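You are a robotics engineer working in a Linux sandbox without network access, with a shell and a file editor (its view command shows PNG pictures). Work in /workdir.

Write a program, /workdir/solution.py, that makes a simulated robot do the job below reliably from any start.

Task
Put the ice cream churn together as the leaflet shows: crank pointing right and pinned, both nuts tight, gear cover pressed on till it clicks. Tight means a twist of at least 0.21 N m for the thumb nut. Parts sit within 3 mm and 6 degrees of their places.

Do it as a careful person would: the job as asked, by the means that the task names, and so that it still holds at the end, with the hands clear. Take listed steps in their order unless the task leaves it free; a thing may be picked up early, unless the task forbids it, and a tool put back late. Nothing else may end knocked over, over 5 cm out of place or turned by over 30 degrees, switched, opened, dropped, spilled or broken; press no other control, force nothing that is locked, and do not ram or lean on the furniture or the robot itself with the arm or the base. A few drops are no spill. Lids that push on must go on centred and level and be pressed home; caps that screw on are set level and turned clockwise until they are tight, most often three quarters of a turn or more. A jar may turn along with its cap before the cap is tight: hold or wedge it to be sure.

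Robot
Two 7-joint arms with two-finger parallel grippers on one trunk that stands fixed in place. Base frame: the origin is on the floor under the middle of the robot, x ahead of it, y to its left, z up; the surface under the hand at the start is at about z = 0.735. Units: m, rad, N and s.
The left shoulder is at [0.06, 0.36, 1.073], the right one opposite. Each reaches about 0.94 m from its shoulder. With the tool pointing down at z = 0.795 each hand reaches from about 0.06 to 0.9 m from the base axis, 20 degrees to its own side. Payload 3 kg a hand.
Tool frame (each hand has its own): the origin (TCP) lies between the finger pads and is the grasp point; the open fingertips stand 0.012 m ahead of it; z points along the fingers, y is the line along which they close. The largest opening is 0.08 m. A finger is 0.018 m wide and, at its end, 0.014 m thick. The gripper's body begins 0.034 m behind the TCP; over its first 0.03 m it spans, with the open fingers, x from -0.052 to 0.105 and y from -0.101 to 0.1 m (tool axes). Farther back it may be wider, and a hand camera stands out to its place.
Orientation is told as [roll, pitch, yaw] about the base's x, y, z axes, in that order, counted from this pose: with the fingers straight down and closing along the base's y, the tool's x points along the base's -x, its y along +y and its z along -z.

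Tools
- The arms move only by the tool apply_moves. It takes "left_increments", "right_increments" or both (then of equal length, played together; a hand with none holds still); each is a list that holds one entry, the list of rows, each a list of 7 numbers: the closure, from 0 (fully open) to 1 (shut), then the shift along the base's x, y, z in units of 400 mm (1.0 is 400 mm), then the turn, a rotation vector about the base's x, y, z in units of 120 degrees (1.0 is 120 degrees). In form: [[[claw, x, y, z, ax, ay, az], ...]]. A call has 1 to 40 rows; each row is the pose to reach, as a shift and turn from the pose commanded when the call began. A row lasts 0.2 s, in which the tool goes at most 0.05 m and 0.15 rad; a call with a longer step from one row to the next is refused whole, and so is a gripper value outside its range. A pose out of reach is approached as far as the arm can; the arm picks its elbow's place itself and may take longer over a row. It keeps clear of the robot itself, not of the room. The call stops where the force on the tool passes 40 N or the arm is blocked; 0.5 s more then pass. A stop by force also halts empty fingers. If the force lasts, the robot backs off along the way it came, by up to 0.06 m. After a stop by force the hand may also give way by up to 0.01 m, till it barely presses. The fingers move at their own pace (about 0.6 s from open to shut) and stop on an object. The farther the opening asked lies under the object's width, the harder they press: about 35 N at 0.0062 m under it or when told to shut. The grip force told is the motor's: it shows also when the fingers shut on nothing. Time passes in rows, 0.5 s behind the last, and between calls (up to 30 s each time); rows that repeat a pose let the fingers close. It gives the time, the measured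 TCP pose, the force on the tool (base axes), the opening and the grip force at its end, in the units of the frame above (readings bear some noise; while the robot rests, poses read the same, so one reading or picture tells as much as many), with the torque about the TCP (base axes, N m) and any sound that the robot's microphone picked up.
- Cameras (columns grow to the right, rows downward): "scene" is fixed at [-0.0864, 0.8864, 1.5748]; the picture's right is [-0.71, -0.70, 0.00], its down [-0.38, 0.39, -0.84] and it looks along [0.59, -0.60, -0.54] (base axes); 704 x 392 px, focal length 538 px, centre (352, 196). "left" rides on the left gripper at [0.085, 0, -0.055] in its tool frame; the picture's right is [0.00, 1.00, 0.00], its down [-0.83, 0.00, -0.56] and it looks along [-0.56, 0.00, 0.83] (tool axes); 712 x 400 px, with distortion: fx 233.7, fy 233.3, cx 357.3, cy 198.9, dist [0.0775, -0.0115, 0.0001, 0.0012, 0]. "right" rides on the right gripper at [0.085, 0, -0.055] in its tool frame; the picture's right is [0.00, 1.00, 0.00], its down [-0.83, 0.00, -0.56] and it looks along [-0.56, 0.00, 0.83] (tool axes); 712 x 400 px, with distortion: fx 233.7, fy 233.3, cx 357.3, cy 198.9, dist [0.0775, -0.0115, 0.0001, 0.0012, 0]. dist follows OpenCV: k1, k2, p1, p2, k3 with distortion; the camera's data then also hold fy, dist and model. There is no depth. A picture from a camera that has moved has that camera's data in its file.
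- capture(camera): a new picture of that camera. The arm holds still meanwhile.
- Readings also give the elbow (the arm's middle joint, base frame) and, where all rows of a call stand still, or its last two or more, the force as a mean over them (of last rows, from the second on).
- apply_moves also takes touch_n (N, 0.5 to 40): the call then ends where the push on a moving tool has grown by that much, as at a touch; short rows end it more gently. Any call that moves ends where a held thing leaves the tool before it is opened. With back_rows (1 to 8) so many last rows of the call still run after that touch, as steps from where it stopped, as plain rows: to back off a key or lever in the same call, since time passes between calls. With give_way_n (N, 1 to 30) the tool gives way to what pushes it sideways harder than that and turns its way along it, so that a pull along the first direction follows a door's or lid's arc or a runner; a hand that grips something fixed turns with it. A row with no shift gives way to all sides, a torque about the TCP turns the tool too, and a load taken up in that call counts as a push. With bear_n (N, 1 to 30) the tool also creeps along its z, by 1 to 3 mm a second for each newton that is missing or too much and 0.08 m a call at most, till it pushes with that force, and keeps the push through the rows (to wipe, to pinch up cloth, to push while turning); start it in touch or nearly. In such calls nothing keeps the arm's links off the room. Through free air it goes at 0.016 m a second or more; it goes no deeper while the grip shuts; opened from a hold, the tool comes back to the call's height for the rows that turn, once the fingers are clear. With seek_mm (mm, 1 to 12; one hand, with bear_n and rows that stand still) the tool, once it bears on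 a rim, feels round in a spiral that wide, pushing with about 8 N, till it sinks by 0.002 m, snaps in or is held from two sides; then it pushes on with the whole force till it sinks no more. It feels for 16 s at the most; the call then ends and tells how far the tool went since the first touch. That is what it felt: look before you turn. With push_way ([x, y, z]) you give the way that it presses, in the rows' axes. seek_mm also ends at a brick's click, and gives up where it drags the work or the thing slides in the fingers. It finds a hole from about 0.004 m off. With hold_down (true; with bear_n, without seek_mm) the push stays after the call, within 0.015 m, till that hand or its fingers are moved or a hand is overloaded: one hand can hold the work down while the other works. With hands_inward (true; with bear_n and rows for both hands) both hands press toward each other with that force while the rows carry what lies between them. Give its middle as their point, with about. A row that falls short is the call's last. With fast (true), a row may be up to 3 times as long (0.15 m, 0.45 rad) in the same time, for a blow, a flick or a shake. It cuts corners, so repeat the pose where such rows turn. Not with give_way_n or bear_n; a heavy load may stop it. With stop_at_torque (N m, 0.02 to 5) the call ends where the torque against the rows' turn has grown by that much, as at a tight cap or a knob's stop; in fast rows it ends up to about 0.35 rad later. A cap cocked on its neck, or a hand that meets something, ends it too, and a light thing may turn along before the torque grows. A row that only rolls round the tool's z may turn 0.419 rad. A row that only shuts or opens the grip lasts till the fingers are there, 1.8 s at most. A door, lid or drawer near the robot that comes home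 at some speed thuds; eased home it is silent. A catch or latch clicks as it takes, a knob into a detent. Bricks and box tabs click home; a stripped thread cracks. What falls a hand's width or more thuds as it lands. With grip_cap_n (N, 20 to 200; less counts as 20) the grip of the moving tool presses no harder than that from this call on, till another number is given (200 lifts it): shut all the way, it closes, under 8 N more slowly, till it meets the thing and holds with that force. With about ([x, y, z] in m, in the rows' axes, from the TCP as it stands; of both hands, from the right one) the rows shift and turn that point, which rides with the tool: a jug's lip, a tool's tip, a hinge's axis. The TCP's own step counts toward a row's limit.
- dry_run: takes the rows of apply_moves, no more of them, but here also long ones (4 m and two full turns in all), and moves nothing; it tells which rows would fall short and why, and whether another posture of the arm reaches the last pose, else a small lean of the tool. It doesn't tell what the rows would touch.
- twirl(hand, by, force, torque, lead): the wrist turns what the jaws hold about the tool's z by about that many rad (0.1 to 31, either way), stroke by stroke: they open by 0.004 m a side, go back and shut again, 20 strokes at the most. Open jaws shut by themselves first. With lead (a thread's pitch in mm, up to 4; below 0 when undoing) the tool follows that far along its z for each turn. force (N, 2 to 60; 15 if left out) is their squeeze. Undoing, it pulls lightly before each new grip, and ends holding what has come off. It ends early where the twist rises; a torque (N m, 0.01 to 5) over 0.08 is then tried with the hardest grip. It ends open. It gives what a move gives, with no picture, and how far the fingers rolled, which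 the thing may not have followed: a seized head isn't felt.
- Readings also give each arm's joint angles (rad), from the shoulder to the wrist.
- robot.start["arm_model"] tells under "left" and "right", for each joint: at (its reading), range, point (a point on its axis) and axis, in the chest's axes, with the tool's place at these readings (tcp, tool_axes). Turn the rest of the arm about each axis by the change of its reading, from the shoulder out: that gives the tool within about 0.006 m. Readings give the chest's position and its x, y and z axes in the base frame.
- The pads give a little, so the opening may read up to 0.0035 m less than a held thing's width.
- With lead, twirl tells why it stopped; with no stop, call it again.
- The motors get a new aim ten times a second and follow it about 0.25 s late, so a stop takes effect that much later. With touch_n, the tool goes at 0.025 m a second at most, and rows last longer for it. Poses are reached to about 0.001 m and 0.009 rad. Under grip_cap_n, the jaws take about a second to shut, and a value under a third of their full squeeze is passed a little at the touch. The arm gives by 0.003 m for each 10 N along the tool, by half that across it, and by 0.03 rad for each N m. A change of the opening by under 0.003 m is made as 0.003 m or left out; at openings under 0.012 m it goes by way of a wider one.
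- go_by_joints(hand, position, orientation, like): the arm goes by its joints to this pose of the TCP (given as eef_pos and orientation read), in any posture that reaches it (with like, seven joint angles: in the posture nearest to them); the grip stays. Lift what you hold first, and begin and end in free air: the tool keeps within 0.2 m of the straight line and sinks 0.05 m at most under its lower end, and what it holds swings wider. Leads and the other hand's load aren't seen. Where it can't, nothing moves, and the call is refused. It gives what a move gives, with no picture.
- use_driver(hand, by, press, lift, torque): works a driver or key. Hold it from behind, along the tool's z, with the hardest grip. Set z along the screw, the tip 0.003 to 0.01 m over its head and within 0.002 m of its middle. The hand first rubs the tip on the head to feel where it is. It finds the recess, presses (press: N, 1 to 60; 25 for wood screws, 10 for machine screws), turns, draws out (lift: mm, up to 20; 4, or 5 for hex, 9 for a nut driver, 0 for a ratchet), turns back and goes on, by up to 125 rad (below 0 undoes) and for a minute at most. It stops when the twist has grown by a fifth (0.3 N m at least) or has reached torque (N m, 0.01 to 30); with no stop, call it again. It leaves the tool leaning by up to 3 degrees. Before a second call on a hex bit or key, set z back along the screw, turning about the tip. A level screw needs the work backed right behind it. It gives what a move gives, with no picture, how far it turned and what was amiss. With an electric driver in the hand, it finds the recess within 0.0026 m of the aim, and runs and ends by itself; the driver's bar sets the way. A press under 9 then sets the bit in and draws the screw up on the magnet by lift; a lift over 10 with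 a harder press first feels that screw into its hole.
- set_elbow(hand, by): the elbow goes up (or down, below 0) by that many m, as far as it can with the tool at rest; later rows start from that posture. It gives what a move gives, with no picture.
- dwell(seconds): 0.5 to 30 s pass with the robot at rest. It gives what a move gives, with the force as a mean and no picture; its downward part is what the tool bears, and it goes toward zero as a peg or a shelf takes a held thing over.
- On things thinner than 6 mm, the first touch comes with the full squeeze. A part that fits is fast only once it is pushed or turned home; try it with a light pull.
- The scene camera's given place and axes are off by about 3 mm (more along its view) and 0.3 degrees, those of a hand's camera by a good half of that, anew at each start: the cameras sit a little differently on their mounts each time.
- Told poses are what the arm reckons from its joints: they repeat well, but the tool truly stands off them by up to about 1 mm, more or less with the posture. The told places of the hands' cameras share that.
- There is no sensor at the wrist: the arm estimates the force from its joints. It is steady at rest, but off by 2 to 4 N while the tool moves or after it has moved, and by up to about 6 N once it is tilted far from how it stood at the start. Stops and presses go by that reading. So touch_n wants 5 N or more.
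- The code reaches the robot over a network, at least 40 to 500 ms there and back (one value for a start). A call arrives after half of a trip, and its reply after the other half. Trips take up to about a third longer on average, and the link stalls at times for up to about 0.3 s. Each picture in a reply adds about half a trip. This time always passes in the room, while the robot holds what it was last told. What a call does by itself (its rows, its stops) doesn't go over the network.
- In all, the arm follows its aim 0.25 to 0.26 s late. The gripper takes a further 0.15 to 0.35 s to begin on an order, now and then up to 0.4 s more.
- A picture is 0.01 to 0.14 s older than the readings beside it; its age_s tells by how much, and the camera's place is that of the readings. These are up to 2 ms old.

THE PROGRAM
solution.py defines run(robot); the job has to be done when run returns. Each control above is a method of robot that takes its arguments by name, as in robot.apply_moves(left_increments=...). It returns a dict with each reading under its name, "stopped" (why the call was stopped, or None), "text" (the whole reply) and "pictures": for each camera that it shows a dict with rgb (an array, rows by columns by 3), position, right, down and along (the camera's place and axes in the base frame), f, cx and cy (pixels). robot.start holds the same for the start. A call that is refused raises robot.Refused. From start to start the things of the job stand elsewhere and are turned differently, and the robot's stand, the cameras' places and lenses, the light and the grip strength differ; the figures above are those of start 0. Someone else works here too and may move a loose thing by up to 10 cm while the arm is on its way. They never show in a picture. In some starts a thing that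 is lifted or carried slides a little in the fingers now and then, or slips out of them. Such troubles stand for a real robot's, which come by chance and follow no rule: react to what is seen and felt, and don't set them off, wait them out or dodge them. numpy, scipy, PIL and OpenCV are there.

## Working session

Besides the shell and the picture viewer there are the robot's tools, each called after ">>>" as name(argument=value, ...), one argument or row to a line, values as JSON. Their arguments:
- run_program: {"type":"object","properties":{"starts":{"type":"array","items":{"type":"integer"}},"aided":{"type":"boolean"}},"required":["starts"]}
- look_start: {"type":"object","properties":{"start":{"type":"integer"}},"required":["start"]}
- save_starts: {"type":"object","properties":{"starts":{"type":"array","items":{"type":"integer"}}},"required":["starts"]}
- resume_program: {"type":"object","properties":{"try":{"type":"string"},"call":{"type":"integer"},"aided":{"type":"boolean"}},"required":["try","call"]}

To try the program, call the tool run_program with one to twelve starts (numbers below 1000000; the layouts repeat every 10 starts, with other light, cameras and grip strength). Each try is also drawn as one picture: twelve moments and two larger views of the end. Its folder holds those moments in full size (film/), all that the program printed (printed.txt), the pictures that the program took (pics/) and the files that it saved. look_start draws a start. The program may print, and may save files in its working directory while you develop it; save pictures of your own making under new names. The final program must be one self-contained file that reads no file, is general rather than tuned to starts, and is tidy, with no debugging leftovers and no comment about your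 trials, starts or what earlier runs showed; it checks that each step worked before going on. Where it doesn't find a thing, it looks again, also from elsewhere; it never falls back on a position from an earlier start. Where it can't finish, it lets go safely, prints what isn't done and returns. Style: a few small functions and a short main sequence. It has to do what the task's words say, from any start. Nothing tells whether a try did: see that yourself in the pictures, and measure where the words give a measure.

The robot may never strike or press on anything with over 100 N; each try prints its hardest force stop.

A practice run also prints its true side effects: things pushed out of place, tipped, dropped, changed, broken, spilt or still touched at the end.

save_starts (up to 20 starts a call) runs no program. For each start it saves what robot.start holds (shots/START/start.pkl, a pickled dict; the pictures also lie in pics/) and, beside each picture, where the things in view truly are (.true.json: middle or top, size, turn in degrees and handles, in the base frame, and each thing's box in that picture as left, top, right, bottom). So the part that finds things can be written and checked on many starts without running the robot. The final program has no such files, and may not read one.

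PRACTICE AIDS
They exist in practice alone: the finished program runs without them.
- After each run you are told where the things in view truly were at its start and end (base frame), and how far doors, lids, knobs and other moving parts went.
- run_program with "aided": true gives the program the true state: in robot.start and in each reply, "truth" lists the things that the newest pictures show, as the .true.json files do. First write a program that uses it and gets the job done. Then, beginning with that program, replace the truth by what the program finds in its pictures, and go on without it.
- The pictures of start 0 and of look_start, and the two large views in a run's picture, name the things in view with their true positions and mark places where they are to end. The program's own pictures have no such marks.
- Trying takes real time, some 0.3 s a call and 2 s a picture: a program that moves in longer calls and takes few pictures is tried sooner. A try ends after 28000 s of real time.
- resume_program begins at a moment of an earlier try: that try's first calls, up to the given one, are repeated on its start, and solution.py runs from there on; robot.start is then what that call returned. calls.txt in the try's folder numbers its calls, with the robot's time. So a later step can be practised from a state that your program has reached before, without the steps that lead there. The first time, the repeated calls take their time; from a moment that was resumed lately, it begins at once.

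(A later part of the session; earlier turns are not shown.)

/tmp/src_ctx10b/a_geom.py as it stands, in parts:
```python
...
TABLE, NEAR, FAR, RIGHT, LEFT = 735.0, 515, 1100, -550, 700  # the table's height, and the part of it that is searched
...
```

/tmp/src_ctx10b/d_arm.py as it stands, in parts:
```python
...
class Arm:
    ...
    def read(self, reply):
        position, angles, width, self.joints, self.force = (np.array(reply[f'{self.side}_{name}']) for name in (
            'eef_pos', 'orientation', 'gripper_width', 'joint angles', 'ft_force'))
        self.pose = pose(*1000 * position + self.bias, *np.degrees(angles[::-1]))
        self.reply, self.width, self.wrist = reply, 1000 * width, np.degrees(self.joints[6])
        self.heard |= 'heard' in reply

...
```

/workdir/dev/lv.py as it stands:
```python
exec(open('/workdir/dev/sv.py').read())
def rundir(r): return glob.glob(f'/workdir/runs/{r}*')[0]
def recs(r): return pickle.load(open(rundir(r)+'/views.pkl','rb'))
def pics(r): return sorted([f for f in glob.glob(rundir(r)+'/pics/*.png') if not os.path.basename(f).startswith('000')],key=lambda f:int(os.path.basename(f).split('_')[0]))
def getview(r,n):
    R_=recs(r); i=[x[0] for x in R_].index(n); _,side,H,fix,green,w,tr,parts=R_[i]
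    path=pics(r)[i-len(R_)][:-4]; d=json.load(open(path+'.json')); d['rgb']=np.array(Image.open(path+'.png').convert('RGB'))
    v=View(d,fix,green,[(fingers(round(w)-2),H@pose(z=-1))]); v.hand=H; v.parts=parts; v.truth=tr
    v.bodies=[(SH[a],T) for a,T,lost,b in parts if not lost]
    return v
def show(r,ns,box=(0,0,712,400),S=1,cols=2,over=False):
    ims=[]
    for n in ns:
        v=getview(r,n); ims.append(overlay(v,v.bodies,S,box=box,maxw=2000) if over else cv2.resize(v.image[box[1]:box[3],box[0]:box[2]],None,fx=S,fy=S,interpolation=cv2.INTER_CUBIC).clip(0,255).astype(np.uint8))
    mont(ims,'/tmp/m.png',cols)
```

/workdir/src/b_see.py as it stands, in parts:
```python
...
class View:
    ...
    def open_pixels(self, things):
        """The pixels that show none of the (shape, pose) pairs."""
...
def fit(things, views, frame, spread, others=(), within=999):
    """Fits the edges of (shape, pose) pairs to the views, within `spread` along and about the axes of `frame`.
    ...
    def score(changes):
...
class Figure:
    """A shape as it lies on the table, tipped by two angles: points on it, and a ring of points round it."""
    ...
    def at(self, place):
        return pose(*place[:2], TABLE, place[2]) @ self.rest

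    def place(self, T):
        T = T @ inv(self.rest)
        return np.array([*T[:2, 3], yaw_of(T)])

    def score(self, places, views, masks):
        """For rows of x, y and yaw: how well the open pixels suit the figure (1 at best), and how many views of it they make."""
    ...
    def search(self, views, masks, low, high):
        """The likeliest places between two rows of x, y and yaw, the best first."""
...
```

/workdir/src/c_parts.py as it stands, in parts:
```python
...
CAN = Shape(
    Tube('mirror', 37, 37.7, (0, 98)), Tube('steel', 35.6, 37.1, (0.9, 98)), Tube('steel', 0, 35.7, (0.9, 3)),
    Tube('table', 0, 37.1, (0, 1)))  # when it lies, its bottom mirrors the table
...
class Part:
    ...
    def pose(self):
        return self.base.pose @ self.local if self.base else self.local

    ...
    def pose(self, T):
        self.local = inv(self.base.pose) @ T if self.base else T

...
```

>>> run_program(
  starts=[90,91,92,93,94,95,96,97,98,99],
  aided=true,
)

```text
start 90: the program crashed; ended at 685 s after 271 calls; force stops 0; side effects: none; picture: runs/054_start90/film.png
truly, at the start (base frame, m): churn tub middle [0.758, 0.097, 0.809], turned -91.0 degrees; cream can middle [0.848, 0.311, 0.784], turned -89.0 degrees; churn dasher middle [0.842, 0.416, 0.799], turned -92.0 degrees; can lid middle [0.733, 0.288, 0.746], turned -98.0 degrees; freezer pack middle [0.764, 0.411, 0.79], turned -91.0 degrees; freezer pack middle [0.691, 0.479, 0.79], turned -79.0 degrees; gear frame middle [0.888, -0.18, 0.745], turned -83.0 degrees; drive gear middle [0.749, -0.131, 0.748], turned -114.0 degrees; churn crank middle [0.679, -0.13, 0.747], turned -90.0 degrees; crank pin middle [0.625, -0.065, 0.753], turned -90.0 degrees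; thumb nut middle [0.584, 0.264, 0.744], turned -58.0 degrees; thumb nut middle [0.608, 0.167, 0.744], turned -79.0 degrees; gear cover middle [0.714, -0.258, 0.747], turned -123.0 degrees
truly, at the end (base frame, m): churn tub middle [0.726, 0.022, 0.809], turned -87.0 degrees; cream can middle [0.91, 0.352, 0.773], turned -166.0 degrees; churn dasher middle [0.842, 0.417, 0.799], turned -92.0 degrees; can lid middle [0.731, 0.289, 0.746], turned -98.0 degrees; freezer pack middle [0.764, 0.412, 0.79], turned -92.0 degrees; freezer pack middle [0.691, 0.479, 0.79], turned -79.0 degrees; gear frame middle [0.888, -0.18, 0.745], turned -83.0 degrees; drive gear middle [0.749, -0.131, 0.748], turned -114.0 degrees; churn crank middle [0.679, -0.13, 0.747], turned -90.0 degrees; crank pin middle [0.625, -0.065, 0.753], turned -90.0 degrees; thumb nut middle [0.584, 0.264, 0.744], turned -58.0 degrees; thumb nut middle [0.608, 0.167, 0.744], turned -79.0 degrees; gear cover middle [0.714, -0.258, 0.747], turned -123.0 degrees; leaflet middle [1.076, 0.206, 0.868], turned -75.0 degrees
can: staged 1
can: staged 2
can: the can is nowhere to be seen
can: the can is nowhere to be seen
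can: the can is nowhere to be seen
can: the can is nowhere to be seen
dev stop: the can is nowhere to be seen

start 91: the program crashed; ended at 844 s after 316 calls; force stops 0; side effects: none; picture: runs/054_start91/film.png
truly, at the start (base frame, m): churn tub middle [0.803, 0.095, 0.809], turned -94.0 degrees; cream can middle [0.873, 0.312, 0.784], turned -98.0 degrees; churn dasher middle [0.848, 0.432, 0.799], turned -117.0 degrees; can lid middle [0.719, 0.303, 0.746], turned -73.0 degrees; freezer pack middle [0.723, 0.439, 0.79], turned -95.0 degrees; freezer pack middle [0.605, 0.427, 0.79], turned -92.0 degrees; gear frame middle [0.873, -0.204, 0.745], turned -87.0 degrees; drive gear middle [0.719, -0.26, 0.748], turned -81.0 degrees; churn crank middle [0.719, -0.149, 0.747], turned -70.0 degrees; crank pin middle [0.625, -0.065, 0.753], turned -90.0 degrees; thumb nut middle [0.62, 0.324, 0.744], turned -102.0 degrees; thumb nut middle [0.588, 0.141, 0.744], turned -73.0 degrees; gear cover middle [0.652, -0.286, 0.747], turned -57.0 degrees
truly, at the end (base frame, m): churn tub middle [0.723, 0.078, 0.809], turned -93.0 degrees; cream can middle [0.972, 0.309, 0.773], turned -98.0 degrees; churn dasher middle [0.848, 0.432, 0.799], turned -117.0 degrees; can lid middle [0.719, 0.303, 0.746], turned -73.0 degrees; freezer pack middle [0.723, 0.439, 0.79], turned -95.0 degrees; freezer pack middle [0.605, 0.427, 0.79], turned -92.0 degrees; gear frame middle [0.873, -0.204, 0.745], turned -87.0 degrees; drive gear middle [0.719, -0.26, 0.748], turned -81.0 degrees; churn crank middle [0.719, -0.149, 0.747], turned -70.0 degrees; crank pin middle [0.625, -0.065, 0.753], turned -90.0 degrees; thumb nut middle [0.62, 0.324, 0.744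], turned -102.0 degrees; thumb nut middle [0.588, 0.141, 0.744], turned -73.0 degrees; gear cover middle [0.652, -0.286, 0.747], turned -57.0 degrees; leaflet middle [1.098, 0.154, 0.868], turned -101.0 degrees
can: staged 1
can: staged 2
can: the can is nowhere to be seen
can: the can is nowhere to be seen
can: the can is nowhere to be seen
can: the can is nowhere to be seen
dev stop: the can is nowhere to be seen

start 92: the program ran to its end; ended at 454 s after 217 calls; force stops 0; side effects: none; picture: runs/054_start92/film.png
truly, at the start (base frame, m): churn tub middle [0.826, 0.109, 0.809], turned -95.0 degrees; cream can middle [0.848, 0.301, 0.784], turned -90.0 degrees; churn dasher middle [0.842, 0.451, 0.799], turned -92.0 degrees; can lid middle [0.745, 0.285, 0.746], turned -90.0 degrees; freezer pack middle [0.762, 0.405, 0.79], turned -92.0 degrees; freezer pack middle [0.68, 0.405, 0.79], turned -91.0 degrees; gear frame middle [0.872, -0.189, 0.745], turned -72.0 degrees; drive gear middle [0.716, -0.272, 0.748], turned -94.0 degrees; churn crank middle [0.677, -0.15, 0.747], turned -107.0 degrees; crank pin middle [0.625, -0.065, 0.753], turned -90.0 degrees; thumb nut middle [0.589, 0.329, 0.744], turned -111.0 degrees; thumb nut middle [0.642, 0.127, 0.744], turned -63.0 degrees; gear cover middle [0.641, -0.278, 0.747], turned -60.0 degrees
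truly, at the end (base frame, m): churn tub middle [0.725, 0.083, 0.809], turned -90.0 degrees; cream can middle [0.725, 0.083, 0.798], turned -24.0 degrees; churn dasher middle [0.842, 0.451, 0.799], turned -92.0 degrees; can lid middle [0.745, 0.285, 0.746], turned -90.0 degrees; freezer pack middle [0.762, 0.405, 0.79], turned -92.0 degrees; freezer pack middle [0.68, 0.405, 0.79], turned -91.0 degrees; gear frame middle [0.872, -0.189, 0.745], turned -72.0 degrees; drive gear middle [0.716, -0.272, 0.748], turned -94.0 degrees; churn crank middle [0.677, -0.15, 0.747], turned -107.0 degrees; crank pin middle [0.625, -0.065, 0.753], turned -90.0 degrees; thumb nut middle [0.589, 0.329, 0.744], turned -111.0 degrees; thumb nut middle [0.626, 0.224, 0.744], turned -44.0 degrees; gear cover middle [0.641, -0.278, 0.747], turned -60.0 degrees
can: stopped in row 5 (left hand): the held thing left the tool; the commanded pose is now the measured one
can: staged 2

start 93: the program ran to its end; ended at 412 s after 182 calls; force stops 0; side effects: none; picture: runs/054_start93/film.png
truly, at the start (base frame, m): churn tub middle [0.811, 0.107, 0.809], turned -87.0 degrees; cream can middle [0.849, 0.307, 0.784], turned -103.0 degrees; churn dasher middle [0.838, 0.414, 0.799], turned -94.0 degrees; can lid middle [0.733, 0.304, 0.746], turned -111.0 degrees; freezer pack middle [0.752, 0.45, 0.79], turned -101.0 degrees; freezer pack middle [0.608, 0.426, 0.79], turned -87.0 degrees; gear frame middle [0.894, -0.142, 0.745], turned -85.0 degrees; drive gear middle [0.707, -0.264, 0.748], turned -77.0 degrees; churn crank middle [0.723, -0.138, 0.747], turned -108.0 degrees; crank pin middle [0.625, -0.065, 0.753], turned -90.0 degrees; thumb nut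 middle [0.574, 0.191, 0.744], turned -96.0 degrees; thumb nut middle [0.68, 0.179, 0.744], turned -118.0 degrees; gear cover middle [0.6, -0.22, 0.747], turned -59.0 degrees
truly, at the end (base frame, m): churn tub middle [0.726, 0.079, 0.809], turned -93.0 degrees; cream can middle [0.727, 0.078, 0.798], turned 47.0 degrees; churn dasher middle [0.838, 0.414, 0.799], turned -94.0 degrees; can lid middle [0.732, 0.304, 0.746], turned -111.0 degrees; freezer pack middle [0.752, 0.45, 0.79], turned -101.0 degrees; freezer pack middle [0.608, 0.426, 0.79], turned -87.0 degrees; gear frame middle [0.894, -0.142, 0.745], turned -85.0 degrees; drive gear middle [0.707, -0.264, 0.748], turned -77.0 degrees; churn crank middle [0.723, -0.138, 0.747], turned -108.0 degrees; crank pin middle [0.625, -0.065, 0.753], turned -90.0 degrees; thumb nut middle [0.574, 0.191, 0.744], turned -96.0 degrees; thumb nut middle [0.649, 0.225, 0.744], turned -98.0 degrees; gear cover middle [0.6, -0.22, 0.747], turned -59.0 degrees
can: staged 1
can: staged 2

start 94: the program did not end by itself; ended at 298 s after 114 calls; force stops 0; side effects: none; picture: runs/054_start94/film.png
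truly, at the start (base frame, m): churn tub middle [0.759, 0.11, 0.809], turned -93.0 degrees; cream can middle [0.874, 0.291, 0.784], turned -111.0 degrees; churn dasher middle [0.864, 0.406, 0.799], turned -97.0 degrees; can lid middle [0.723, 0.325, 0.746], turned -97.0 degrees; freezer pack middle [0.745, 0.451, 0.79], turned -94.0 degrees; freezer pack middle [0.641, 0.463, 0.79], turned -65.0 degrees; gear frame middle [0.86, -0.161, 0.745], turned -103.0 degrees; drive gear middle [0.706, -0.281, 0.748], turned -108.0 degrees; churn crank middle [0.621, -0.136, 0.747], turned -88.0 degrees; crank pin middle [0.625, -0.065, 0.753], turned -90.0 degrees; thumb nut middle [0.603, 0.309, 0.744], turned -89.0 degrees; thumb nut middle [0.602, 0.237, 0.744], turned -81.0 degrees; gear cover middle [0.62, -0.256, 0.747], turned -70.0 degrees
truly, at the end (base frame, m): churn tub middle [0.722, 0.15, 0.809], turned -89.0 degrees; cream can middle [0.908, 0.161, 0.773], turned 161.0 degrees; churn dasher middle [0.864, 0.406, 0.799], turned -97.0 degrees; can lid middle [0.723, 0.325, 0.746], turned -97.0 degrees; freezer pack middle [0.745, 0.451, 0.79], turned -94.0 degrees; freezer pack middle [0.641, 0.463, 0.79], turned -65.0 degrees; gear frame middle [0.86, -0.161, 0.745], turned -103.0 degrees; drive gear middle [0.706, -0.281, 0.748], turned -108.0 degrees; churn crank middle [0.621, -0.136, 0.747], turned -88.0 degrees; crank pin middle [0.625, -0.065, 0.753], turned -90.0 degrees; thumb nut middle [0.603, 0.309, 0.744], turned -89.0 degrees; thumb nut middle [0.602, 0.237, 0.744], turned -81.0 degrees; gear cover middle [0.62, -0.256, 0.747], turned -70.0 degrees
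can: stopped in row 5 (left hand): the held thing left the tool; the commanded pose is now the measured one

start 95: the program crashed; ended at 804 s after 285 calls; force stops 0; side effects: none; picture: runs/054_start95/film.png
truly, at the start (base frame, m): churn tub middle [0.776, 0.085, 0.809], turned -92.0 degrees; cream can middle [0.859, 0.271, 0.784], turned -111.0 degrees; churn dasher middle [0.967, 0.362, 0.799], turned -79.0 degrees; can lid middle [0.73, 0.304, 0.746], turned -69.0 degrees; freezer pack middle [0.768, 0.451, 0.79], turned -91.0 degrees; freezer pack middle [0.685, 0.481, 0.79], turned -75.0 degrees; gear frame middle [0.839, -0.173, 0.745], turned -86.0 degrees; drive gear middle [0.716, -0.247, 0.748], turned -98.0 degrees; churn crank middle [0.633, -0.142, 0.747], turned -75.0 degrees; crank pin middle [0.625, -0.065, 0.753], turned -90.0 degrees; thumb nut middle [0.63, 0.305, 0.744], turned -71.0 degrees; thumb nut middle [0.633, 0.139, 0.744], turned -112.0 degrees; gear cover middle [0.611, -0.279, 0.747], turned -124.0 degrees
truly, at the end (base frame, m): churn tub middle [0.657, 0.084, 0.809], turned -86.0 degrees; cream can middle [0.923, 0.155, 0.773], turned -143.0 degrees; churn dasher middle [0.967, 0.362, 0.799], turned -79.0 degrees; can lid middle [0.73, 0.304, 0.746], turned -69.0 degrees; freezer pack middle [0.768, 0.451, 0.79], turned -91.0 degrees; freezer pack middle [0.685, 0.481, 0.79], turned -75.0 degrees; gear frame middle [0.839, -0.173, 0.745], turned -86.0 degrees; drive gear middle [0.716, -0.247, 0.748], turned -98.0 degrees; churn crank middle [0.633, -0.142, 0.747], turned -75.0 degrees; crank pin middle [0.625, -0.065, 0.753], turned -90.0 degrees; thumb nut middle [0.63, 0.305, 0.744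], turned -71.0 degrees; thumb nut middle [0.626, 0.207, 0.744], turned -113.0 degrees; gear cover middle [0.611, -0.279, 0.747], turned -124.0 degrees; leaflet middle [1.058, 0.039, 0.868], turned -95.0 degrees
tub: something has been moved
can: staged 1
can: the can is nowhere to be seen
can: the can is nowhere to be seen
can: the can is nowhere to be seen
can: the can is nowhere to be seen
dev stop: the can is nowhere to be seen

start 96: the program crashed; ended at 1215 s after 418 calls; force stops 0; side effects: churn can on the floor; picture: runs/054_start96/film.png
truly, at the start (base frame, m): churn tub middle [0.794, 0.099, 0.809], turned -77.0 degrees; cream can middle [0.848, 0.31, 0.784], turned -78.0 degrees; churn dasher middle [0.852, 0.445, 0.799], turned -87.0 degrees; can lid middle [0.741, 0.308, 0.746], turned -86.0 degrees; freezer pack middle [0.732, 0.433, 0.79], turned -92.0 degrees; freezer pack middle [0.626, 0.418, 0.79], turned -97.0 degrees; gear frame middle [0.864, -0.181, 0.745], turned -88.0 degrees; drive gear middle [0.737, -0.299, 0.748], turned -65.0 degrees; churn crank middle [0.716, -0.099, 0.747], turned -93.0 degrees; crank pin middle [0.625, -0.065, 0.753], turned -90.0 degrees; thumb nut middle [0.578, 0.266, 0.744], turned -108.0 degrees; thumb nut middle [0.602, 0.158, 0.744], turned -118.0 degrees; gear cover middle [0.613, -0.209, 0.747], turned -77.0 degrees
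truly, at the end (base frame, m): churn tub middle [0.723, 0.081, 0.809], turned -90.0 degrees; churn dasher middle [0.843, 0.482, 0.799], turned -109.0 degrees; can lid middle [0.741, 0.308, 0.746], turned -86.0 degrees; freezer pack middle [0.732, 0.433, 0.79], turned -92.0 degrees; freezer pack middle [0.626, 0.418, 0.79], turned -97.0 degrees; gear frame middle [0.864, -0.181, 0.745], turned -88.0 degrees; drive gear middle [0.737, -0.299, 0.748], turned -65.0 degrees; churn crank middle [0.716, -0.099, 0.747], turned -93.0 degrees; crank pin middle [0.625, -0.065, 0.753], turned -90.0 degrees; thumb nut middle [0.578, 0.266, 0.744], turned -108.0 degrees; thumb nut middle [0.602, 0.158, 0.744], turned -118.0 degrees; gear cover middle [0.613, -0.209, 0.747], turned -77.0 degrees; leaflet middle [1.054, 0.181, 0.868], turned -95.0 degrees
can: stopped in row 6 (left hand): the held thing left the tool; the commanded pose is now the measured one
can: staged 2
can: the can is nowhere to be seen
can: the can is nowhere to be seen
can: the can is nowhere to be seen
can: the can is nowhere to be seen
dev stop: the can is nowhere to be seen

start 97: the program ran to its end; ended at 361 s after 159 calls; force stops 0; side effects: none; picture: runs/054_start97/film.png
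truly, at the start (base frame, m): churn tub middle [0.791, 0.083, 0.809], turned -93.0 degrees; cream can middle [0.879, 0.286, 0.784], turned -102.0 degrees; churn dasher middle [0.865, 0.417, 0.799], turned -107.0 degrees; can lid middle [0.74, 0.284, 0.746], turned -113.0 degrees; freezer pack middle [0.742, 0.455, 0.79], turned -108.0 degrees; freezer pack middle [0.638, 0.457, 0.79], turned -103.0 degrees; gear frame middle [0.866, -0.203, 0.745], turned -87.0 degrees; drive gear middle [0.704, -0.244, 0.748], turned -90.0 degrees; churn crank middle [0.688, -0.158, 0.747], turned -86.0 degrees; crank pin middle [0.625, -0.065, 0.753], turned -90.0 degrees; thumb nut middle [0.649, 0.335, 0.744], turned -91.0 degrees; thumb nut middle [0.66, 0.155, 0.744], turned -56.0 degrees; gear cover middle [0.608, -0.281, 0.747], turned -97.0 degrees
truly, at the end (base frame, m): churn tub middle [0.725, 0.086, 0.809], turned -87.0 degrees; cream can middle [0.725, 0.086, 0.798], turned -133.0 degrees; churn dasher middle [0.865, 0.417, 0.799], turned -107.0 degrees; can lid middle [0.74, 0.284, 0.746], turned -113.0 degrees; freezer pack middle [0.742, 0.455, 0.79], turned -108.0 degrees; freezer pack middle [0.638, 0.457, 0.79], turned -103.0 degrees; gear frame middle [0.866, -0.203, 0.745], turned -87.0 degrees; drive gear middle [0.704, -0.244, 0.748], turned -90.0 degrees; churn crank middle [0.688, -0.158, 0.747], turned -86.0 degrees; crank pin middle [0.625, -0.065, 0.753], turned -90.0 degrees; thumb nut middle [0.649, 0.335, 0.744], turned -91.0 degrees; thumb nut middle [0.626, 0.226, 0.744], turned -22.0 degrees; gear cover middle [0.608, -0.281, 0.747], turned -97.0 degrees
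can: staged 1
can: staged 2

start 98: the program ran to its end; ended at 335 s after 160 calls; force stops 0; side effects: none; picture: runs/054_start98/film.png
truly, at the start (base frame, m): churn tub middle [0.78, 0.097, 0.809], turned -82.0 degrees; cream can middle [0.845, 0.28, 0.784], turned -92.0 degrees; churn dasher middle [0.856, 0.41, 0.799], turned -104.0 degrees; can lid middle [0.745, 0.285, 0.746], turned -90.0 degrees; freezer pack middle [0.772, 0.439, 0.79], turned -93.0 degrees; freezer pack middle [0.644, 0.401, 0.79], turned -106.0 degrees; gear frame middle [0.861, -0.168, 0.745], turned -91.0 degrees; drive gear middle [0.74, -0.267, 0.748], turned -69.0 degrees; churn crank middle [0.686, -0.129, 0.747], turned -89.0 degrees; crank pin middle [0.625, -0.065, 0.753], turned -90.0 degrees; thumb nut middle [0.666, 0.297, 0.744], turned -86.0 degrees; thumb nut middle [0.621, 0.13, 0.744], turned -105.0 degrees; gear cover middle [0.594, -0.194, 0.747], turned -62.0 degrees
truly, at the end (base frame, m): churn tub middle [0.725, 0.078, 0.809], turned -92.0 degrees; cream can middle [0.725, 0.078, 0.798], turned -145.0 degrees; churn dasher middle [0.856, 0.41, 0.799], turned -104.0 degrees; can lid middle [0.745, 0.285, 0.746], turned -90.0 degrees; freezer pack middle [0.772, 0.439, 0.79], turned -93.0 degrees; freezer pack middle [0.644, 0.401, 0.79], turned -106.0 degrees; gear frame middle [0.861, -0.168, 0.745], turned -91.0 degrees; drive gear middle [0.74, -0.267, 0.748], turned -69.0 degrees; churn crank middle [0.686, -0.129, 0.747], turned -89.0 degrees; crank pin middle [0.625, -0.065, 0.753], turned -90.0 degrees; thumb nut middle [0.666, 0.297, 0.744], turned -86.0 degrees; thumb nut middle [0.625, 0.225, 0.744], turned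 -78.0 degrees; gear cover middle [0.594, -0.194, 0.747], turned -62.0 degrees
can: staged 1
can: staged 2

start 99: the program ran to its end; ended at 803 s after 345 calls; force stops 0; side effects: none; picture: runs/054_start99/film.png
truly, at the start (base frame, m): churn tub middle [0.798, 0.107, 0.809], turned -97.0 degrees; cream can middle [0.855, 0.289, 0.784], turned -94.0 degrees; churn dasher middle [0.88, 0.419, 0.799], turned -85.0 degrees; can lid middle [0.756, 0.33, 0.746], turned -89.0 degrees; freezer pack middle [0.753, 0.457, 0.79], turned -75.0 degrees; freezer pack middle [0.649, 0.415, 0.79], turned -98.0 degrees; gear frame middle [0.884, -0.192, 0.745], turned -89.0 degrees; drive gear middle [0.748, -0.294, 0.748], turned -125.0 degrees; churn crank middle [0.748, -0.08, 0.747], turned -91.0 degrees; crank pin middle [0.625, -0.065, 0.753], turned -90.0 degrees; thumb nut middle [0.679, 0.305, 0.744], turned -92.0 degrees; thumb nut middle [0.655, 0.152, 0.744], turned -70.0 degrees; gear cover middle [0.641, -0.28, 0.747], turned -127.0 degrees
truly, at the end (base frame, m): churn tub middle [0.725, 0.085, 0.809], turned -90.0 degrees; cream can middle [0.725, 0.085, 0.798], turned 17.0 degrees; churn dasher middle [0.88, 0.419, 0.799], turned -85.0 degrees; can lid middle [0.756, 0.33, 0.746], turned -89.0 degrees; freezer pack middle [0.753, 0.457, 0.79], turned -75.0 degrees; freezer pack middle [0.649, 0.415, 0.79], turned -98.0 degrees; gear frame middle [0.884, -0.192, 0.745], turned -89.0 degrees; drive gear middle [0.748, -0.294, 0.748], turned -125.0 degrees; churn crank middle [0.748, -0.08, 0.747], turned -91.0 degrees; crank pin middle [0.625, -0.065, 0.753], turned -90.0 degrees; thumb nut middle [0.679, 0.305, 0.744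], turned -92.0 degrees; thumb nut middle [0.625, 0.225, 0.744], turned -48.0 degrees; gear cover middle [0.641, -0.28, 0.747], turned -127.0 degrees
can: staged 1
can: staged 2
can: the can is nowhere to be seen
can: left hand out of reach, approached as far as the arm can
can: left hand out of reach, approached as far as the arm can
```

```bash
cd /workdir && for s in 90 91 94 95; do echo "##### $s"; awk '/===== can/{p=1} p' runs/054_start$s/log.txt | grep -E 'STAGED|RECOVER|find|take|PUT|SHOVE|DRAG|PULL|CHECK|LEAN|left the|blocked|=====' | cut -c1-190 | head -22; done; tail -5 runs/054_start94/printed.txt; tail -3 runs/054_start94/calls.txt | cut -c1-300; tail -3 runs/054_start94/log.txt
```

```text
##### 90
#31 ===== can t=83 cpu 48
#31 take can left (847.8 311.2 823.0 -32.8 -6.0 0.0) -> (723.4 86.8 837.0 -42.0 -6.0 0.0) cpu 50
#43 STAGED DROP can (832.3 283.1 988.0 -34.0 -6.0 0.0) up 165
#44 RECOVER staged 1
#57 find can wide (818.0 257.9 784.0) yaw -25 tilt 0 
#69 find can near (818.2 257.8 784.0) yaw -23 tilt 0 true-est (-0.2 0.2 -0.0) yaw 0 tilt 0/0
#69 take can left (818.2 257.8 823.0 7.2 0.0 0.0) -> (723.6 86.6 837.0 -42.0 0.0 0.0) cpu 63
#81 STAGED DROP can (806.2 236.5 988.0 1.0 -0.0 0.0) up 165
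#82 RECOVER staged 2
#95 find can wide LOST
#111 find can wide LOST
#124 find SEATED can False true-est (186.4 267.0 -25.0) yaw 0 tilt 90/0
#124 find PERCHED can LOST
#124 RECOVER the can is nowhere to be seen
#135 find can wide LOST
#149 find can wide LOST
#159 find SEATED can False true-est (186.1 266.5 -25.0) yaw 0 tilt 90/0
#159 find PERCHED can (10.5 33.4 -87.8 14.6 -57.3 21.7) true-est (208.6 260.4 87.2) yaw 0 tilt 90/60
#171 PULLED (723.6 86.6 735.0 3.0 0.0 0.0) [('right', '(732.1 -80.2 937.8 93.0 0.1 -0.1)')]
#174 CHECK lost ['tub', 'can']
#181 find tub wide (725.7 22.2 809.2) yaw 3 tilt 0 true-est (0.3 -0.2 -0.2) yaw 0 tilt 0/0
#181 find can wide LOST
##### 91
#31 ===== can t=79 cpu 48
#31 take can left (871.8 310.8 823.0 4.4 -12.0 0.0) -> (725.5 80.6 836.9 -47.5 -12.0 0.0) cpu 50
#43 STAGED DROP can (871.5 311.0 977.1 4.4 -12.0 0.0) up 154
#44 RECOVER staged 1
#57 find can wide (887.3 316.8 784.0) yaw -56 tilt 0 
#69 find can near (888.3 317.0 784.0) yaw -11 tilt 0 true-est (0.7 1.0 -0.0) yaw 0 tilt 0/0
#69 take can left (887.7 317.1 823.0 -11.2 -12.0 0.0) -> (725.5 80.6 836.9 -47.5 -12.0 0.0) cpu 63
#81 STAGED DROP can (887.6 317.2 928.1 -11.2 -12.0 0.0) up 105
#82 RECOVER staged 2
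#94 find can wide LOST
#108 find can wide LOST
#120 find SEATED can False true-est (247.2 226.9 -25.0) yaw 0 tilt 90/0
#120 find PERCHED can LOST
#120 RECOVER the can is nowhere to be seen
#129 find can wide LOST
#145 find can wide LOST
#155 find SEATED can False true-est (248.3 228.5 -25.0) yaw 0 tilt 90/0
#155 find PERCHED can (-30.0 26.1 -90.1 12.5 11.2 15.3) true-est (263.6 212.6 67.7) yaw 0 tilt 90/19
#166 PULLED (725.9 80.1 735.0 -2.5 0.0 0.0) [('left', '(807.3 209.0 913.1 -32.5 0.1 -0.1)')]
#168 CHECK lost ['tub', 'can']
#175 find tub wide (759.8 134.8 809.2) yaw -3 tilt 0 true-est (1.2 0.2 -0.2) yaw -0 tilt 0/0
#175 find can wide LOST
##### 94
#31 ===== can t=84 cpu 47
#31 take can left (873.9 290.9 823.0 24.5 -12.0 0.0) -> (723.7 86.4 836.9 -44.2 -12.0 0.0) cpu 49
#42     l (874.0 290.8 942.4 24.4 -12.1 -0.1) F (0.1 0.1 -0.6) w0.0 the held thing left the tool 
#42 RECOVER stopped in row 5 (left hand): the held thing left the tool; the commanded pose is now the measured one
#54 find can wide LOST
#68 find can wide LOST
#80 find SEATED can False true-est (184.5 72.7 -25.0) yaw 0 tilt 90/0
#80 find PERCHED can (66.2 -82.1 -100.1 -39.7 -8.4 1.4) true-est (122.7 152.6 75.6) yaw 0 tilt 90/9
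#91 PULLED (724.2 86.0 735.0 0.8 0.0 0.0) [('left', '(721.8 252.6 939.0 -88.9 0.2 -0.1)')]
#95 CHECK lost ['tub', 'can']
#100 find tub wide (721.4 149.5 809.2) yaw 0 tilt 0 true-est (0.6 0.5 -0.2) yaw 1 tilt 0/0
#100 find can wide LOST
##### 95
#59 ===== can t=142 cpu 74
#59 take can left (857.5 270.6 823.0 -6.1 -6.0 -0.0) -> (723.6 87.2 837.0 -41.5 -6.0 0.0) cpu 76
#71 STAGED DROP can (838.8 244.6 988.0 -11.1 -6.0 0.0) up 165
#72 RECOVER staged 1
#84 find can wide LOST
#101 find can wide LOST
#114 find SEATED can False true-est (198.5 68.8 -25.0) yaw 0 tilt 90/0
#114 find PERCHED can LOST
#114 RECOVER the can is nowhere to be seen
#123 find can wide LOST
#138 find can wide LOST
#148 find SEATED can False true-est (198.5 68.7 -25.0) yaw 0 tilt 90/0
#148 find PERCHED can LOST
#148 RECOVER the can is nowhere to be seen
#157 find can wide LOST
#171 find can wide LOST
#181 find SEATED can False true-est (198.8 67.9 -25.0) yaw 0 tilt 90/0
#181 find PERCHED can LOST
#181 RECOVER the can is nowhere to be seen
#190 find can wide LOST
#206 find can wide LOST
#216 find SEATED can False true-est (198.4 69.0 -25.0) yaw 0 tilt 90/0
can: stopped in row 5 (left hand): the held thing left the tool; the commanded pose is now the measured one
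112 293.2 s capture
113 297.4 s apply_moves
114 297.6 s capture
#95 CHECK lost ['tub', 'can']
#100 find tub wide (721.4 149.5 809.2) yaw 0 tilt 0 true-est (0.6 0.5 -0.2) yaw 1 tilt 0/0
#100 find can wide LOST
```

```bash
cd /workdir && for s in 96 99; do echo "##### $s"; awk '/===== can/{p=1} p' runs/054_start$s/log.txt | grep -E 'STAGED|RECOVER|find|take|PUT|SHOVE|DRAG|PULL|CHECK|LEAN|left the|blocked|=====' | cut -c1-190 | head -42; done
```

```text
##### 96
#31 ===== can t=86 cpu 47
#31 take can left (848.5 310.2 823.0 -10.5 -6.0 0.0) -> (723.3 81.0 837.0 -45.8 -6.0 -0.0) cpu 49
#42     l (848.0 310.6 989.0 -10.3 -6.2 0.2) F (1.3 -1.6 -0.1) w62.3 the held thing left the tool {'heard': 'thud'}
#42 RECOVER stopped in row 6 (left hand): the held thing left the tool; the commanded pose is now the measured one
#47 CHECK lost ['can', 'dasher']
#55 find dasher wide (843.5 481.8 798.0) yaw 71 tilt 0 
#55 find can wide (915.7 402.2 772.7) yaw 62 tilt 90 
#65 find dasher near (843.2 481.4 798.0) yaw -109 tilt 0 true-est (-0.2 0.6 1.0) yaw 0 tilt 0/0
#76 find can near (915.4 401.1 772.7) yaw 63 tilt 90 true-est (-0.4 0.9 0.3) yaw 0 tilt 90/90
#76 take can left (896.1 367.7 780.0 -112.2 17.4 15.7) -> (675.0 586.5 780.3 -90.0 18.0 0.0) cpu 83
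#87 PUT DOWN can (675.0 586.5 780.3) tilt 18
#90 STAGED DROP can (675.0 586.5 945.0 -90.0 18.0 0.0) up 165
#91 RECOVER staged 2
#105 find can wide LOST
#120 find can wide LOST
#133 find SEATED can False true-est (-2082.8 -273.0 -760.0) yaw 0 tilt 90/0
#133 find PERCHED can (-23.8 38.6 -90.9 -20.7 18.3 12.7) true-est (-2070.3 -294.2 -665.5) yaw 0 tilt 90/22
#144 PULLED (723.5 80.7 735.0 -0.8 0.0 0.0) [('left', '(800.7 211.0 913.3 -30.9 0.0 0.0)')]
#146 CHECK lost ['tub', 'can']
#155 find tub wide (758.1 135.9 809.2) yaw -1 tilt 0 true-est (-1.1 1.1 -0.2) yaw 0 tilt 0/0
#155 find can wide LOST
#169 find can wide LOST
#179 find SEATED can False true-est (-2117.4 -324.2 -760.0) yaw 0 tilt 90/0
#179 find PERCHED can (-40.4 23.8 -105.4 -15.6 27.2 13.5) true-est (-2095.8 -333.3 -647.9) yaw 0 tilt 90/30
#190 PULLED (758.1 135.9 735.0 -1.3 0.0 0.0) [('left', '(754.8 -30.8 939.2 -90.8 0.0 0.3)')]
#192 CHECK lost ['tub', 'can']
#199 find tub wide (755.3 75.6 809.2) yaw -0 tilt 0 true-est (1.7 0.4 -0.2) yaw 0 tilt 0/0
#199 find can wide LOST
#213 find can wide LOST
#223 find SEATED can False true-est (-2116.9 -263.8 -760.0) yaw 0 tilt 90/0
#223 find PERCHED can (50.2 -55.2 -71.6 -1.3 22.6 31.5) true-est (-2180.6 -184.1 -678.0) yaw 0 tilt 90/38
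#234 PULLED (755.3 75.6 735.0 -0.3 0.0 0.0) [('left', '(756.3 242.3 937.7 -90.0 0.0 -0.2)')]
#240 CHECK lost ['tub', 'can']
#245 find tub wide (756.4 136.6 809.2) yaw -0 tilt 0 true-est (-1.4 1.4 -0.2) yaw 0 tilt 0/0
#245 find can wide LOST
#259 find can wide LOST
#269 find SEATED can False true-est (-2115.7 -325.2 -760.0) yaw 0 tilt 90/0
#269 find PERCHED can (55.1 11.2 -90.5 0.6 -27.9 5.5) true-est (-2148.8 -332.7 -663.6) yaw 0 tilt 90/28
#281 PULLED (756.4 136.6 735.0 -0.4 0.0 0.0) [('left', '(678.5 4.6 912.5 149.7 0.3 0.0)')]
#284 CHECK lost ['tub', 'can']
#291 find tub wide (721.0 79.8 809.2) yaw 0 tilt 0 true-est (2.0 1.2 -0.2) yaw -0 tilt 0/0
#291 find can wide LOST
##### 99
#60 ===== can t=132 cpu 66
#60 take can left (855.2 288.2 823.0 -5.5 -6.0 0.0) -> (725.6 84.1 837.0 -44.5 -6.0 0.0) cpu 68
#72 STAGED DROP can (854.4 288.4 982.1 -5.5 -6.0 0.0) up 159
#73 RECOVER staged 1
#85 find can wide (858.9 286.8 784.0) yaw 83 tilt 0 
#97 find can near (858.4 287.2 784.0) yaw 59 tilt 0 true-est (0.6 0.8 -0.0) yaw 0 tilt 0/0
#97 take can left (858.1 287.2 823.0 -1.5 -6.0 0.0) -> (725.6 84.1 837.0 -44.5 -6.0 0.0) cpu 82
#109 STAGED DROP can (858.0 287.2 961.5 -1.5 -6.0 0.0) up 139
#110 RECOVER staged 2
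#122 find can wide LOST
#136 find can wide LOST
#148 find SEATED can False true-est (50.2 128.2 -25.0) yaw 0 tilt 90/0
#148 find PERCHED can LOST
#148 RECOVER the can is nowhere to be seen
#157 find can wide (775.5 211.8 772.7) yaw -122 tilt 90 
#168 find can near (774.6 212.0 772.7) yaw -121 tilt 90 true-est (0.4 1.0 0.3) yaw 0 tilt 90/90
#168 SHOVE can (774.6 212.0 772.7) yaw -121 tilt 90
#174   DRAGGED left (788.8 230.7 822.4 -90.0 -0.1 0.6) -> (843.4 324.0 822.5 -90.1 -0.3 0.7) F (-2.0 -5.7 11.6)
#187 find can near (828.0 306.8 772.7) yaw -121 tilt 90 true-est (-0.0 0.2 0.3) yaw 0 tilt 90/90
#187 take can left (809.3 276.0 780.7 -121.3 0.0 0.0) -> (650.0 661.0 780.7 90.0 0.0 0.0) cpu 156
#198 PUT DOWN can (650.0 661.0 780.7) tilt 0
#219 find can near (649.1 625.4 772.7) yaw 89 tilt 90 true-est (-0.1 0.6 0.3) yaw 0 tilt 90/90
#219 take can left (649.7 663.4 774.9 89.0 42.0 0.0) -> (648.1 623.9 822.0 30.0 -48.0 0.0) cpu 163
#229 PUT DOWN can (648.1 623.9 822.0) tilt 48
#232 RECOVER left hand out of reach, approached as far as the arm can
#233 PUT DOWN can (650.1 663.5 774.9) tilt 42
#253 find can near (649.2 626.2 772.7) yaw 89 tilt 90 true-est (-0.2 0.8 0.3) yaw 0 tilt 90/90
#253 take can left (649.7 664.2 774.9 89.3 42.0 -0.0) -> (648.1 623.9 822.0 30.0 -48.0 0.0) cpu 170
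#263 PUT DOWN can (648.1 623.9 822.0) tilt 48
#266 RECOVER left hand out of reach, approached as far as the arm can
#267 PUT DOWN can (649.9 664.3 774.9) tilt 42
#287 find can near (649.6 626.5 772.7) yaw 89 tilt 90 true-est (0.4 0.5 0.3) yaw 0 tilt 90/90
#287 take can left (650.1 664.5 774.9 89.2 42.0 0.0) -> (648.1 623.9 822.0 30.0 -48.0 0.0) cpu 178
#297 PUT DOWN can (648.1 623.9 822.0) tilt 48
#320 find can near (650.7 624.8 784.0) yaw 161 tilt 0 true-est (0.3 0.2 -0.0) yaw 0 tilt 0/0
#320 take can left (650.7 624.8 823.0 26.0 0.0 0.0) -> (725.8 83.9 837.0 -44.5 0.0 0.0) cpu 183
```

```bash
cd /workdir && ls -la --time-style=full-iso runs/054_start94/ | head -30; ls -la --time-style=full-iso runs/054_start94/pics | tail -5; ls -la --time-style=full-iso runs/054_start9[3567]/log.txt; free -m; cat dev/sv.py | head -50
```

```text
total 1856
drwxr-xr-x   4 agent agent    4096 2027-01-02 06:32:41.398645881 +0000 .
drwxr-xr-x 137 agent agent    4096 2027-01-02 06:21:59.822618820 +0000 ..
-rw-r--r--   1 agent agent    2442 1970-01-01 00:00:00.000000000 +0000 calls.txt
drwxr-xr-x   2 agent agent    4096 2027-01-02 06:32:40.314645835 +0000 film
-rw-r--r--   1 agent agent 1672966 1970-01-01 00:00:00.000000000 +0000 film.png
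-rw-r--r--   1 agent agent    1818 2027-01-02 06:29:46.526638505 +0000 log.txt
drwxr-xr-x   2 agent agent    4096 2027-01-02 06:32:24.706645177 +0000 pics
-rw-r--r--   1 agent agent     108 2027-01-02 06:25:49.126628492 +0000 printed.txt
-rw-r--r--   1 agent agent   90579 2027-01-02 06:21:11.769680617 +0000 solution.py
-rw-r--r--   1 agent agent    1129 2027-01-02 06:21:12.690674636 +0000 state_0.pkl
-rw-r--r--   1 agent agent    3374 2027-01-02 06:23:35.514860742 +0000 state_10.pkl
-rw-r--r--   1 agent agent    3374 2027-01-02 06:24:15.928649308 +0000 state_22.pkl
-rw-r--r--   1 agent agent    3374 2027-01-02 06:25:17.651411695 +0000 state_31.pkl
-rw-r--r--   1 agent agent    3402 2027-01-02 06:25:51.337478040 +0000 state_44.pkl
-rw-r--r--   1 agent agent    3374 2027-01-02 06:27:13.112891230 +0000 state_68.pkl
-rw-r--r--   1 agent agent    3374 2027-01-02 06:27:57.147825846 +0000 state_80.pkl
-rw-r--r--   1 agent agent    3374 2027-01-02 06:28:48.653165736 +0000 state_91.pkl
-rw-r--r--   1 agent agent   68494 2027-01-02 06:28:48.654768177 +0000 views.pkl
-rw-r--r-- 1 agent agent 352501 1970-01-01 00:00:00.000000000 +0000 135_right.png
-rw-r--r-- 1 agent agent    275 1970-01-01 00:00:00.000000000 +0000 137_right.json
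-rw-r--r-- 1 agent agent 373589 1970-01-01 00:00:00.000000000 +0000 137_right.png
-rw-r--r-- 1 agent agent    270 1970-01-01 00:00:00.000000000 +0000 139_right.json
-rw-r--r-- 1 agent agent 336930 1970-01-01 00:00:00.000000000 +0000 139_right.png
-rw-r--r-- 1 agent agent 3731 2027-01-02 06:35:16.278652413 +0000 runs/054_start93/log.txt
-rw-r--r-- 1 agent agent 3890 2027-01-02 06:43:03.470672119 +0000 runs/054_start95/log.txt
-rw-r--r-- 1 agent agent 6701 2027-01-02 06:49:08.794687527 +0000 runs/054_start96/log.txt
-rw-r--r-- 1 agent agent 3271 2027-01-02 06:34:14.858649823 +0000 runs/054_start97/log.txt
               total        used        free      shared  buff/cache   available
Mem:            3984         339        3480          13         398        3644
Swap:              0           0           0
exec(open('/workdir/dev/vt.py').read())
class R: pass
def survey_data(n,run='020'):
    out,start=pickle.load(open(f'/workdir/runs/{run}_start{n}/survey.pkl','rb'))
    r=R(); r.start=start; arms={s:Arm(r,s) for s in('left','right')}
    for s in arms: arms[s].calibrate(start['pictures'][s])
    views=[View(pic,fix,arms[side].green,[(fingers(round(w)-2),H@pose(z=-1))]) for side,H,fix,w,tr,pic in out]
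    things={}
    for tr in [start['truth']]+[o[4] for o in out]:
        for t in tr:
            if t['name'] in NAMES: things[(t['name'],tuple(t['centre']))]=truthpose(t)
    return views,list(things.values()),start
SH=dict(tub=TUB,can=CAN,dasher=DASHER,lid=LID,pack=PACK,frame=FRAME,gear=GEAR,crank=CRANK,pin=PIN,nut=NUT,cover=COVER,leaflet=LEAFLET)
PER=dict(tub=180,can=0,dasher=90,lid=0,pack=360,frame=360,gear=90,crank=360,pin=0,nut=0,cover=0,leaflet=360)
```

View /tmp/m.png

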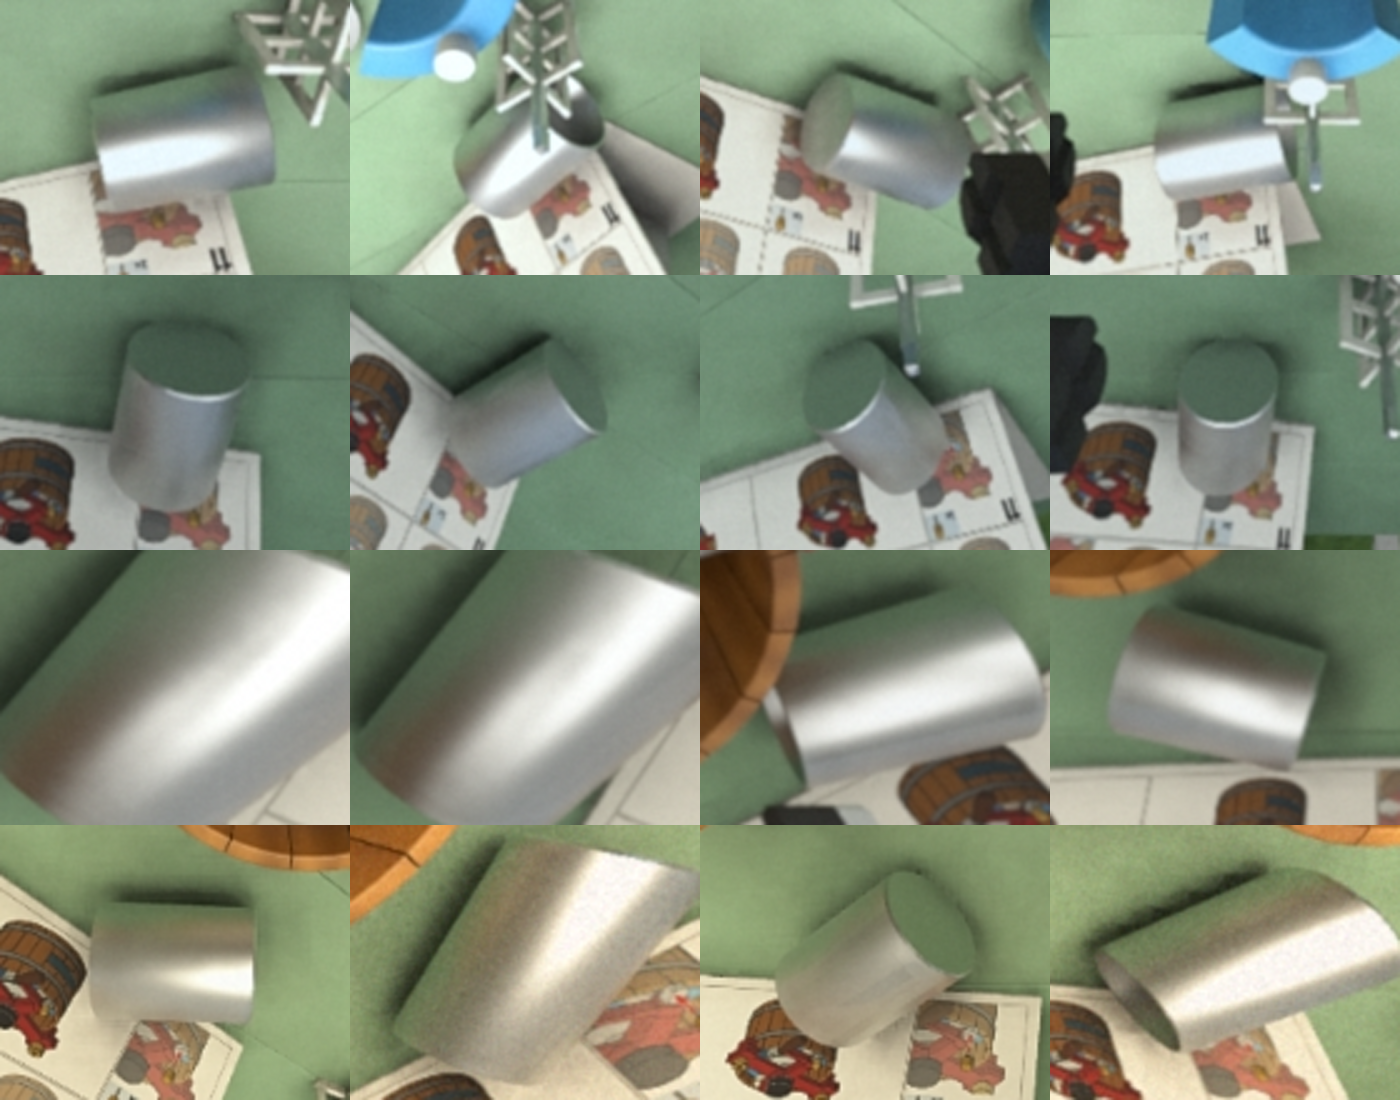

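```bash
cd /workdir && export OMP_NUM_THREADS=1 OPENBLAS_NUM_THREADS=1; cat > /tmp/t3.py <<'EOF'
exec(open('/workdir/dev/lv.py').read())
import resource
CASES=(('054_start90',82,112),('054_start91',82,109),('054_start94',42,69),('054_start95',72,102),('054_start99',110,137))
for r,lo,hi in CASES:
    R_=recs(r); ns=[x[0] for x in R_ if lo<x[0]<=hi]
    views=[getview(r,n) for n in ns]
    t=[t for v in views for t in (v.truth or []) if t['name']=='cream can'][-1]
    c=np.array(t['centre'])*1000
    others=views[-1].bodies
    fig=Figure(CAN,0,90,0)
    for vs_ in (views[:4],views):
        masks=[v.open_pixels(others) for v in vs_]
        tries=np.array([[c[0],c[1],a] for a in range(0,360,5)]); sc=fig.score(tries,vs_,masks)[0]
        res=[]
        for i in np.argsort(-sc)[:1].tolist()+[int(((t['yaw']+90+k)%360)//5) for k in (0,90,180,270)]:
            m,q=fit([(CAN,fig.at(tries[i]))],vs_,pose(*c[:2],TABLE),(3,3,0,0,0,4),others); pl=fig.place(m@fig.at(tries[i]))
            res.append('%.0f: s%.2f q%.2f'%(pl[2],fig.score(pl[None],vs_,masks)[0][0],q))
        pl=fig.search(vs_,masks,np.array([NEAR,RIGHT,-360]),np.array([FAR,LEFT,360]))
        print(r,len(vs_),c.round(),res); print('     search',[(p.round().astype(int).tolist(),round(s,2)) for p,s in zip(pl[:4],fig.score(pl,vs_,masks)[0])])
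print(resource.getrusage(resource.RUSAGE_SELF).ru_maxrss/1e3)
EOF
python /tmp/t3.py
```

```text
054_start90 4 [910. 352. 773.] ['60: s0.26 q0.21', '-76: s0.19 q0.61', '11: s0.17 q0.20', '104: s0.22 q0.63', '-173: s-0.11 q0.21']
     search [([1011, -105, -356], np.float64(0.58)), ([731, -547, -51], np.float64(0.57)), ([1028, -104, -47], np.float64(0.57)), ([730, -533, 260], np.float64(0.57))]
054_start90 10 [910. 352. 773.] ['22: s0.23 q0.22', '-76: s0.19 q0.59', '9: s0.21 q0.20', '104: s0.25 q0.62', '-178: s-0.08 q0.20']
     search [([1063, -84, -353], np.float64(0.59)), ([628, -502, 288], np.float64(0.58)), ([1035, 504, -349], np.float64(0.58)), ([1088, -84, -349], np.float64(0.57))]
054_start91 4 [972. 309. 773.] ['-8: s0.40 q0.56', '-8: s0.40 q0.56', '89: s-0.01 q0.19', '172: s-0.14 q0.51', '-98: s0.01 q0.16']
     search [([693, -506, 254], np.float64(0.65)), ([720, -519, -90], np.float64(0.64)), ([678, -506, -137], np.float64(0.62)), ([714, -491, 258], np.float64(0.61))]
054_start91 10 [972. 309. 773.] ['-8: s0.41 q0.56', '-8: s0.41 q0.56', '89: s0.09 q0.15', '172: s-0.12 q0.52', '-90: s0.05 q0.16']
     search [([1031, -440, -41], np.float64(0.62)), ([640, 650, 70], np.float64(0.61)), ([627, -496, -71], np.float64(0.58)), ([827, -448, 321], np.float64(0.56))]
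054_start94 4 [908. 161. 773.] ['-56: s0.26 q0.15', '-110: s0.13 q0.55', '-17: s0.11 q0.15', '71: s0.11 q0.51', '161: s-0.15 q0.15']
     search [([880, 360, -265], np.float64(0.7)), ([876, 326, -312], np.float64(0.7)), ([950, -267, 286], np.float64(0.7)), ([869, 333, -281], np.float64(0.7))]
054_start94 10 [908. 161. 773.] ['70: s0.15 q0.48', '-109: s0.16 q0.47', '-23: s0.05 q0.13', '70: s0.16 q0.48', '157: s-0.15 q0.14']
     search [([636, -433, 280], np.float64(0.68)), ([598, -418, 242], np.float64(0.66)), ([661, -421, 267], np.float64(0.66)), ([651, -399, 282], np.float64(0.65))]
054_start95 4 [923. 155. 773.] ['15: s0.23 q0.18', '-53: s0.33 q0.60', '46: s0.12 q0.22', '127: s0.08 q0.55', '-135: s-0.10 q0.22']
     search [([692, -528, 256], np.float64(0.59)), ([1007, -284, 303], np.float64(0.59)), ([998, -259, 313], np.float64(0.56)), ([896, -431, -51], np.float64(0.56))]
054_start95 10 [923. 155. 773.] ['-53: s0.34 q0.56', '-53: s0.34 q0.56', '47: s0.14 q0.18', '127: s0.18 q0.53', '-148: s-0.10 q0.18']
     search [([923, 311, -343], np.float64(0.61)), ([997, 330, -315], np.float64(0.61)), ([625, -495, 285], np.float64(0.59)), ([1013, -262, -360], np.float64(0.58))]
054_start99 4 [775. 213. 773.] ['-50: s0.31 q0.16', '58: s0.33 q0.69', '149: s0.04 q0.25', '-122: s0.32 q0.61', '-31: s0.39 q0.25']
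     search [([685, -504, 253], np.float64(0.65)), ([709, -513, 259], np.float64(0.65)), ([736, -520, 270], np.float64(0.61)), ([685, -531, 254], np.float64(0.61))]
054_start99 10 [775. 213. 773.] ['-21: s0.35 q0.20', '58: s0.37 q0.64', '139: s0.11 q0.18', '-122: s0.43 q0.61', '-37: s0.36 q0.17']
     search [([694, 154, 12], np.float64(0.68)), ([705, 151, -14], np.float64(0.66)), ([678, 158, -9], np.float64(0.61)), ([707, 149, -80], np.float64(0.6))]
513.56
```

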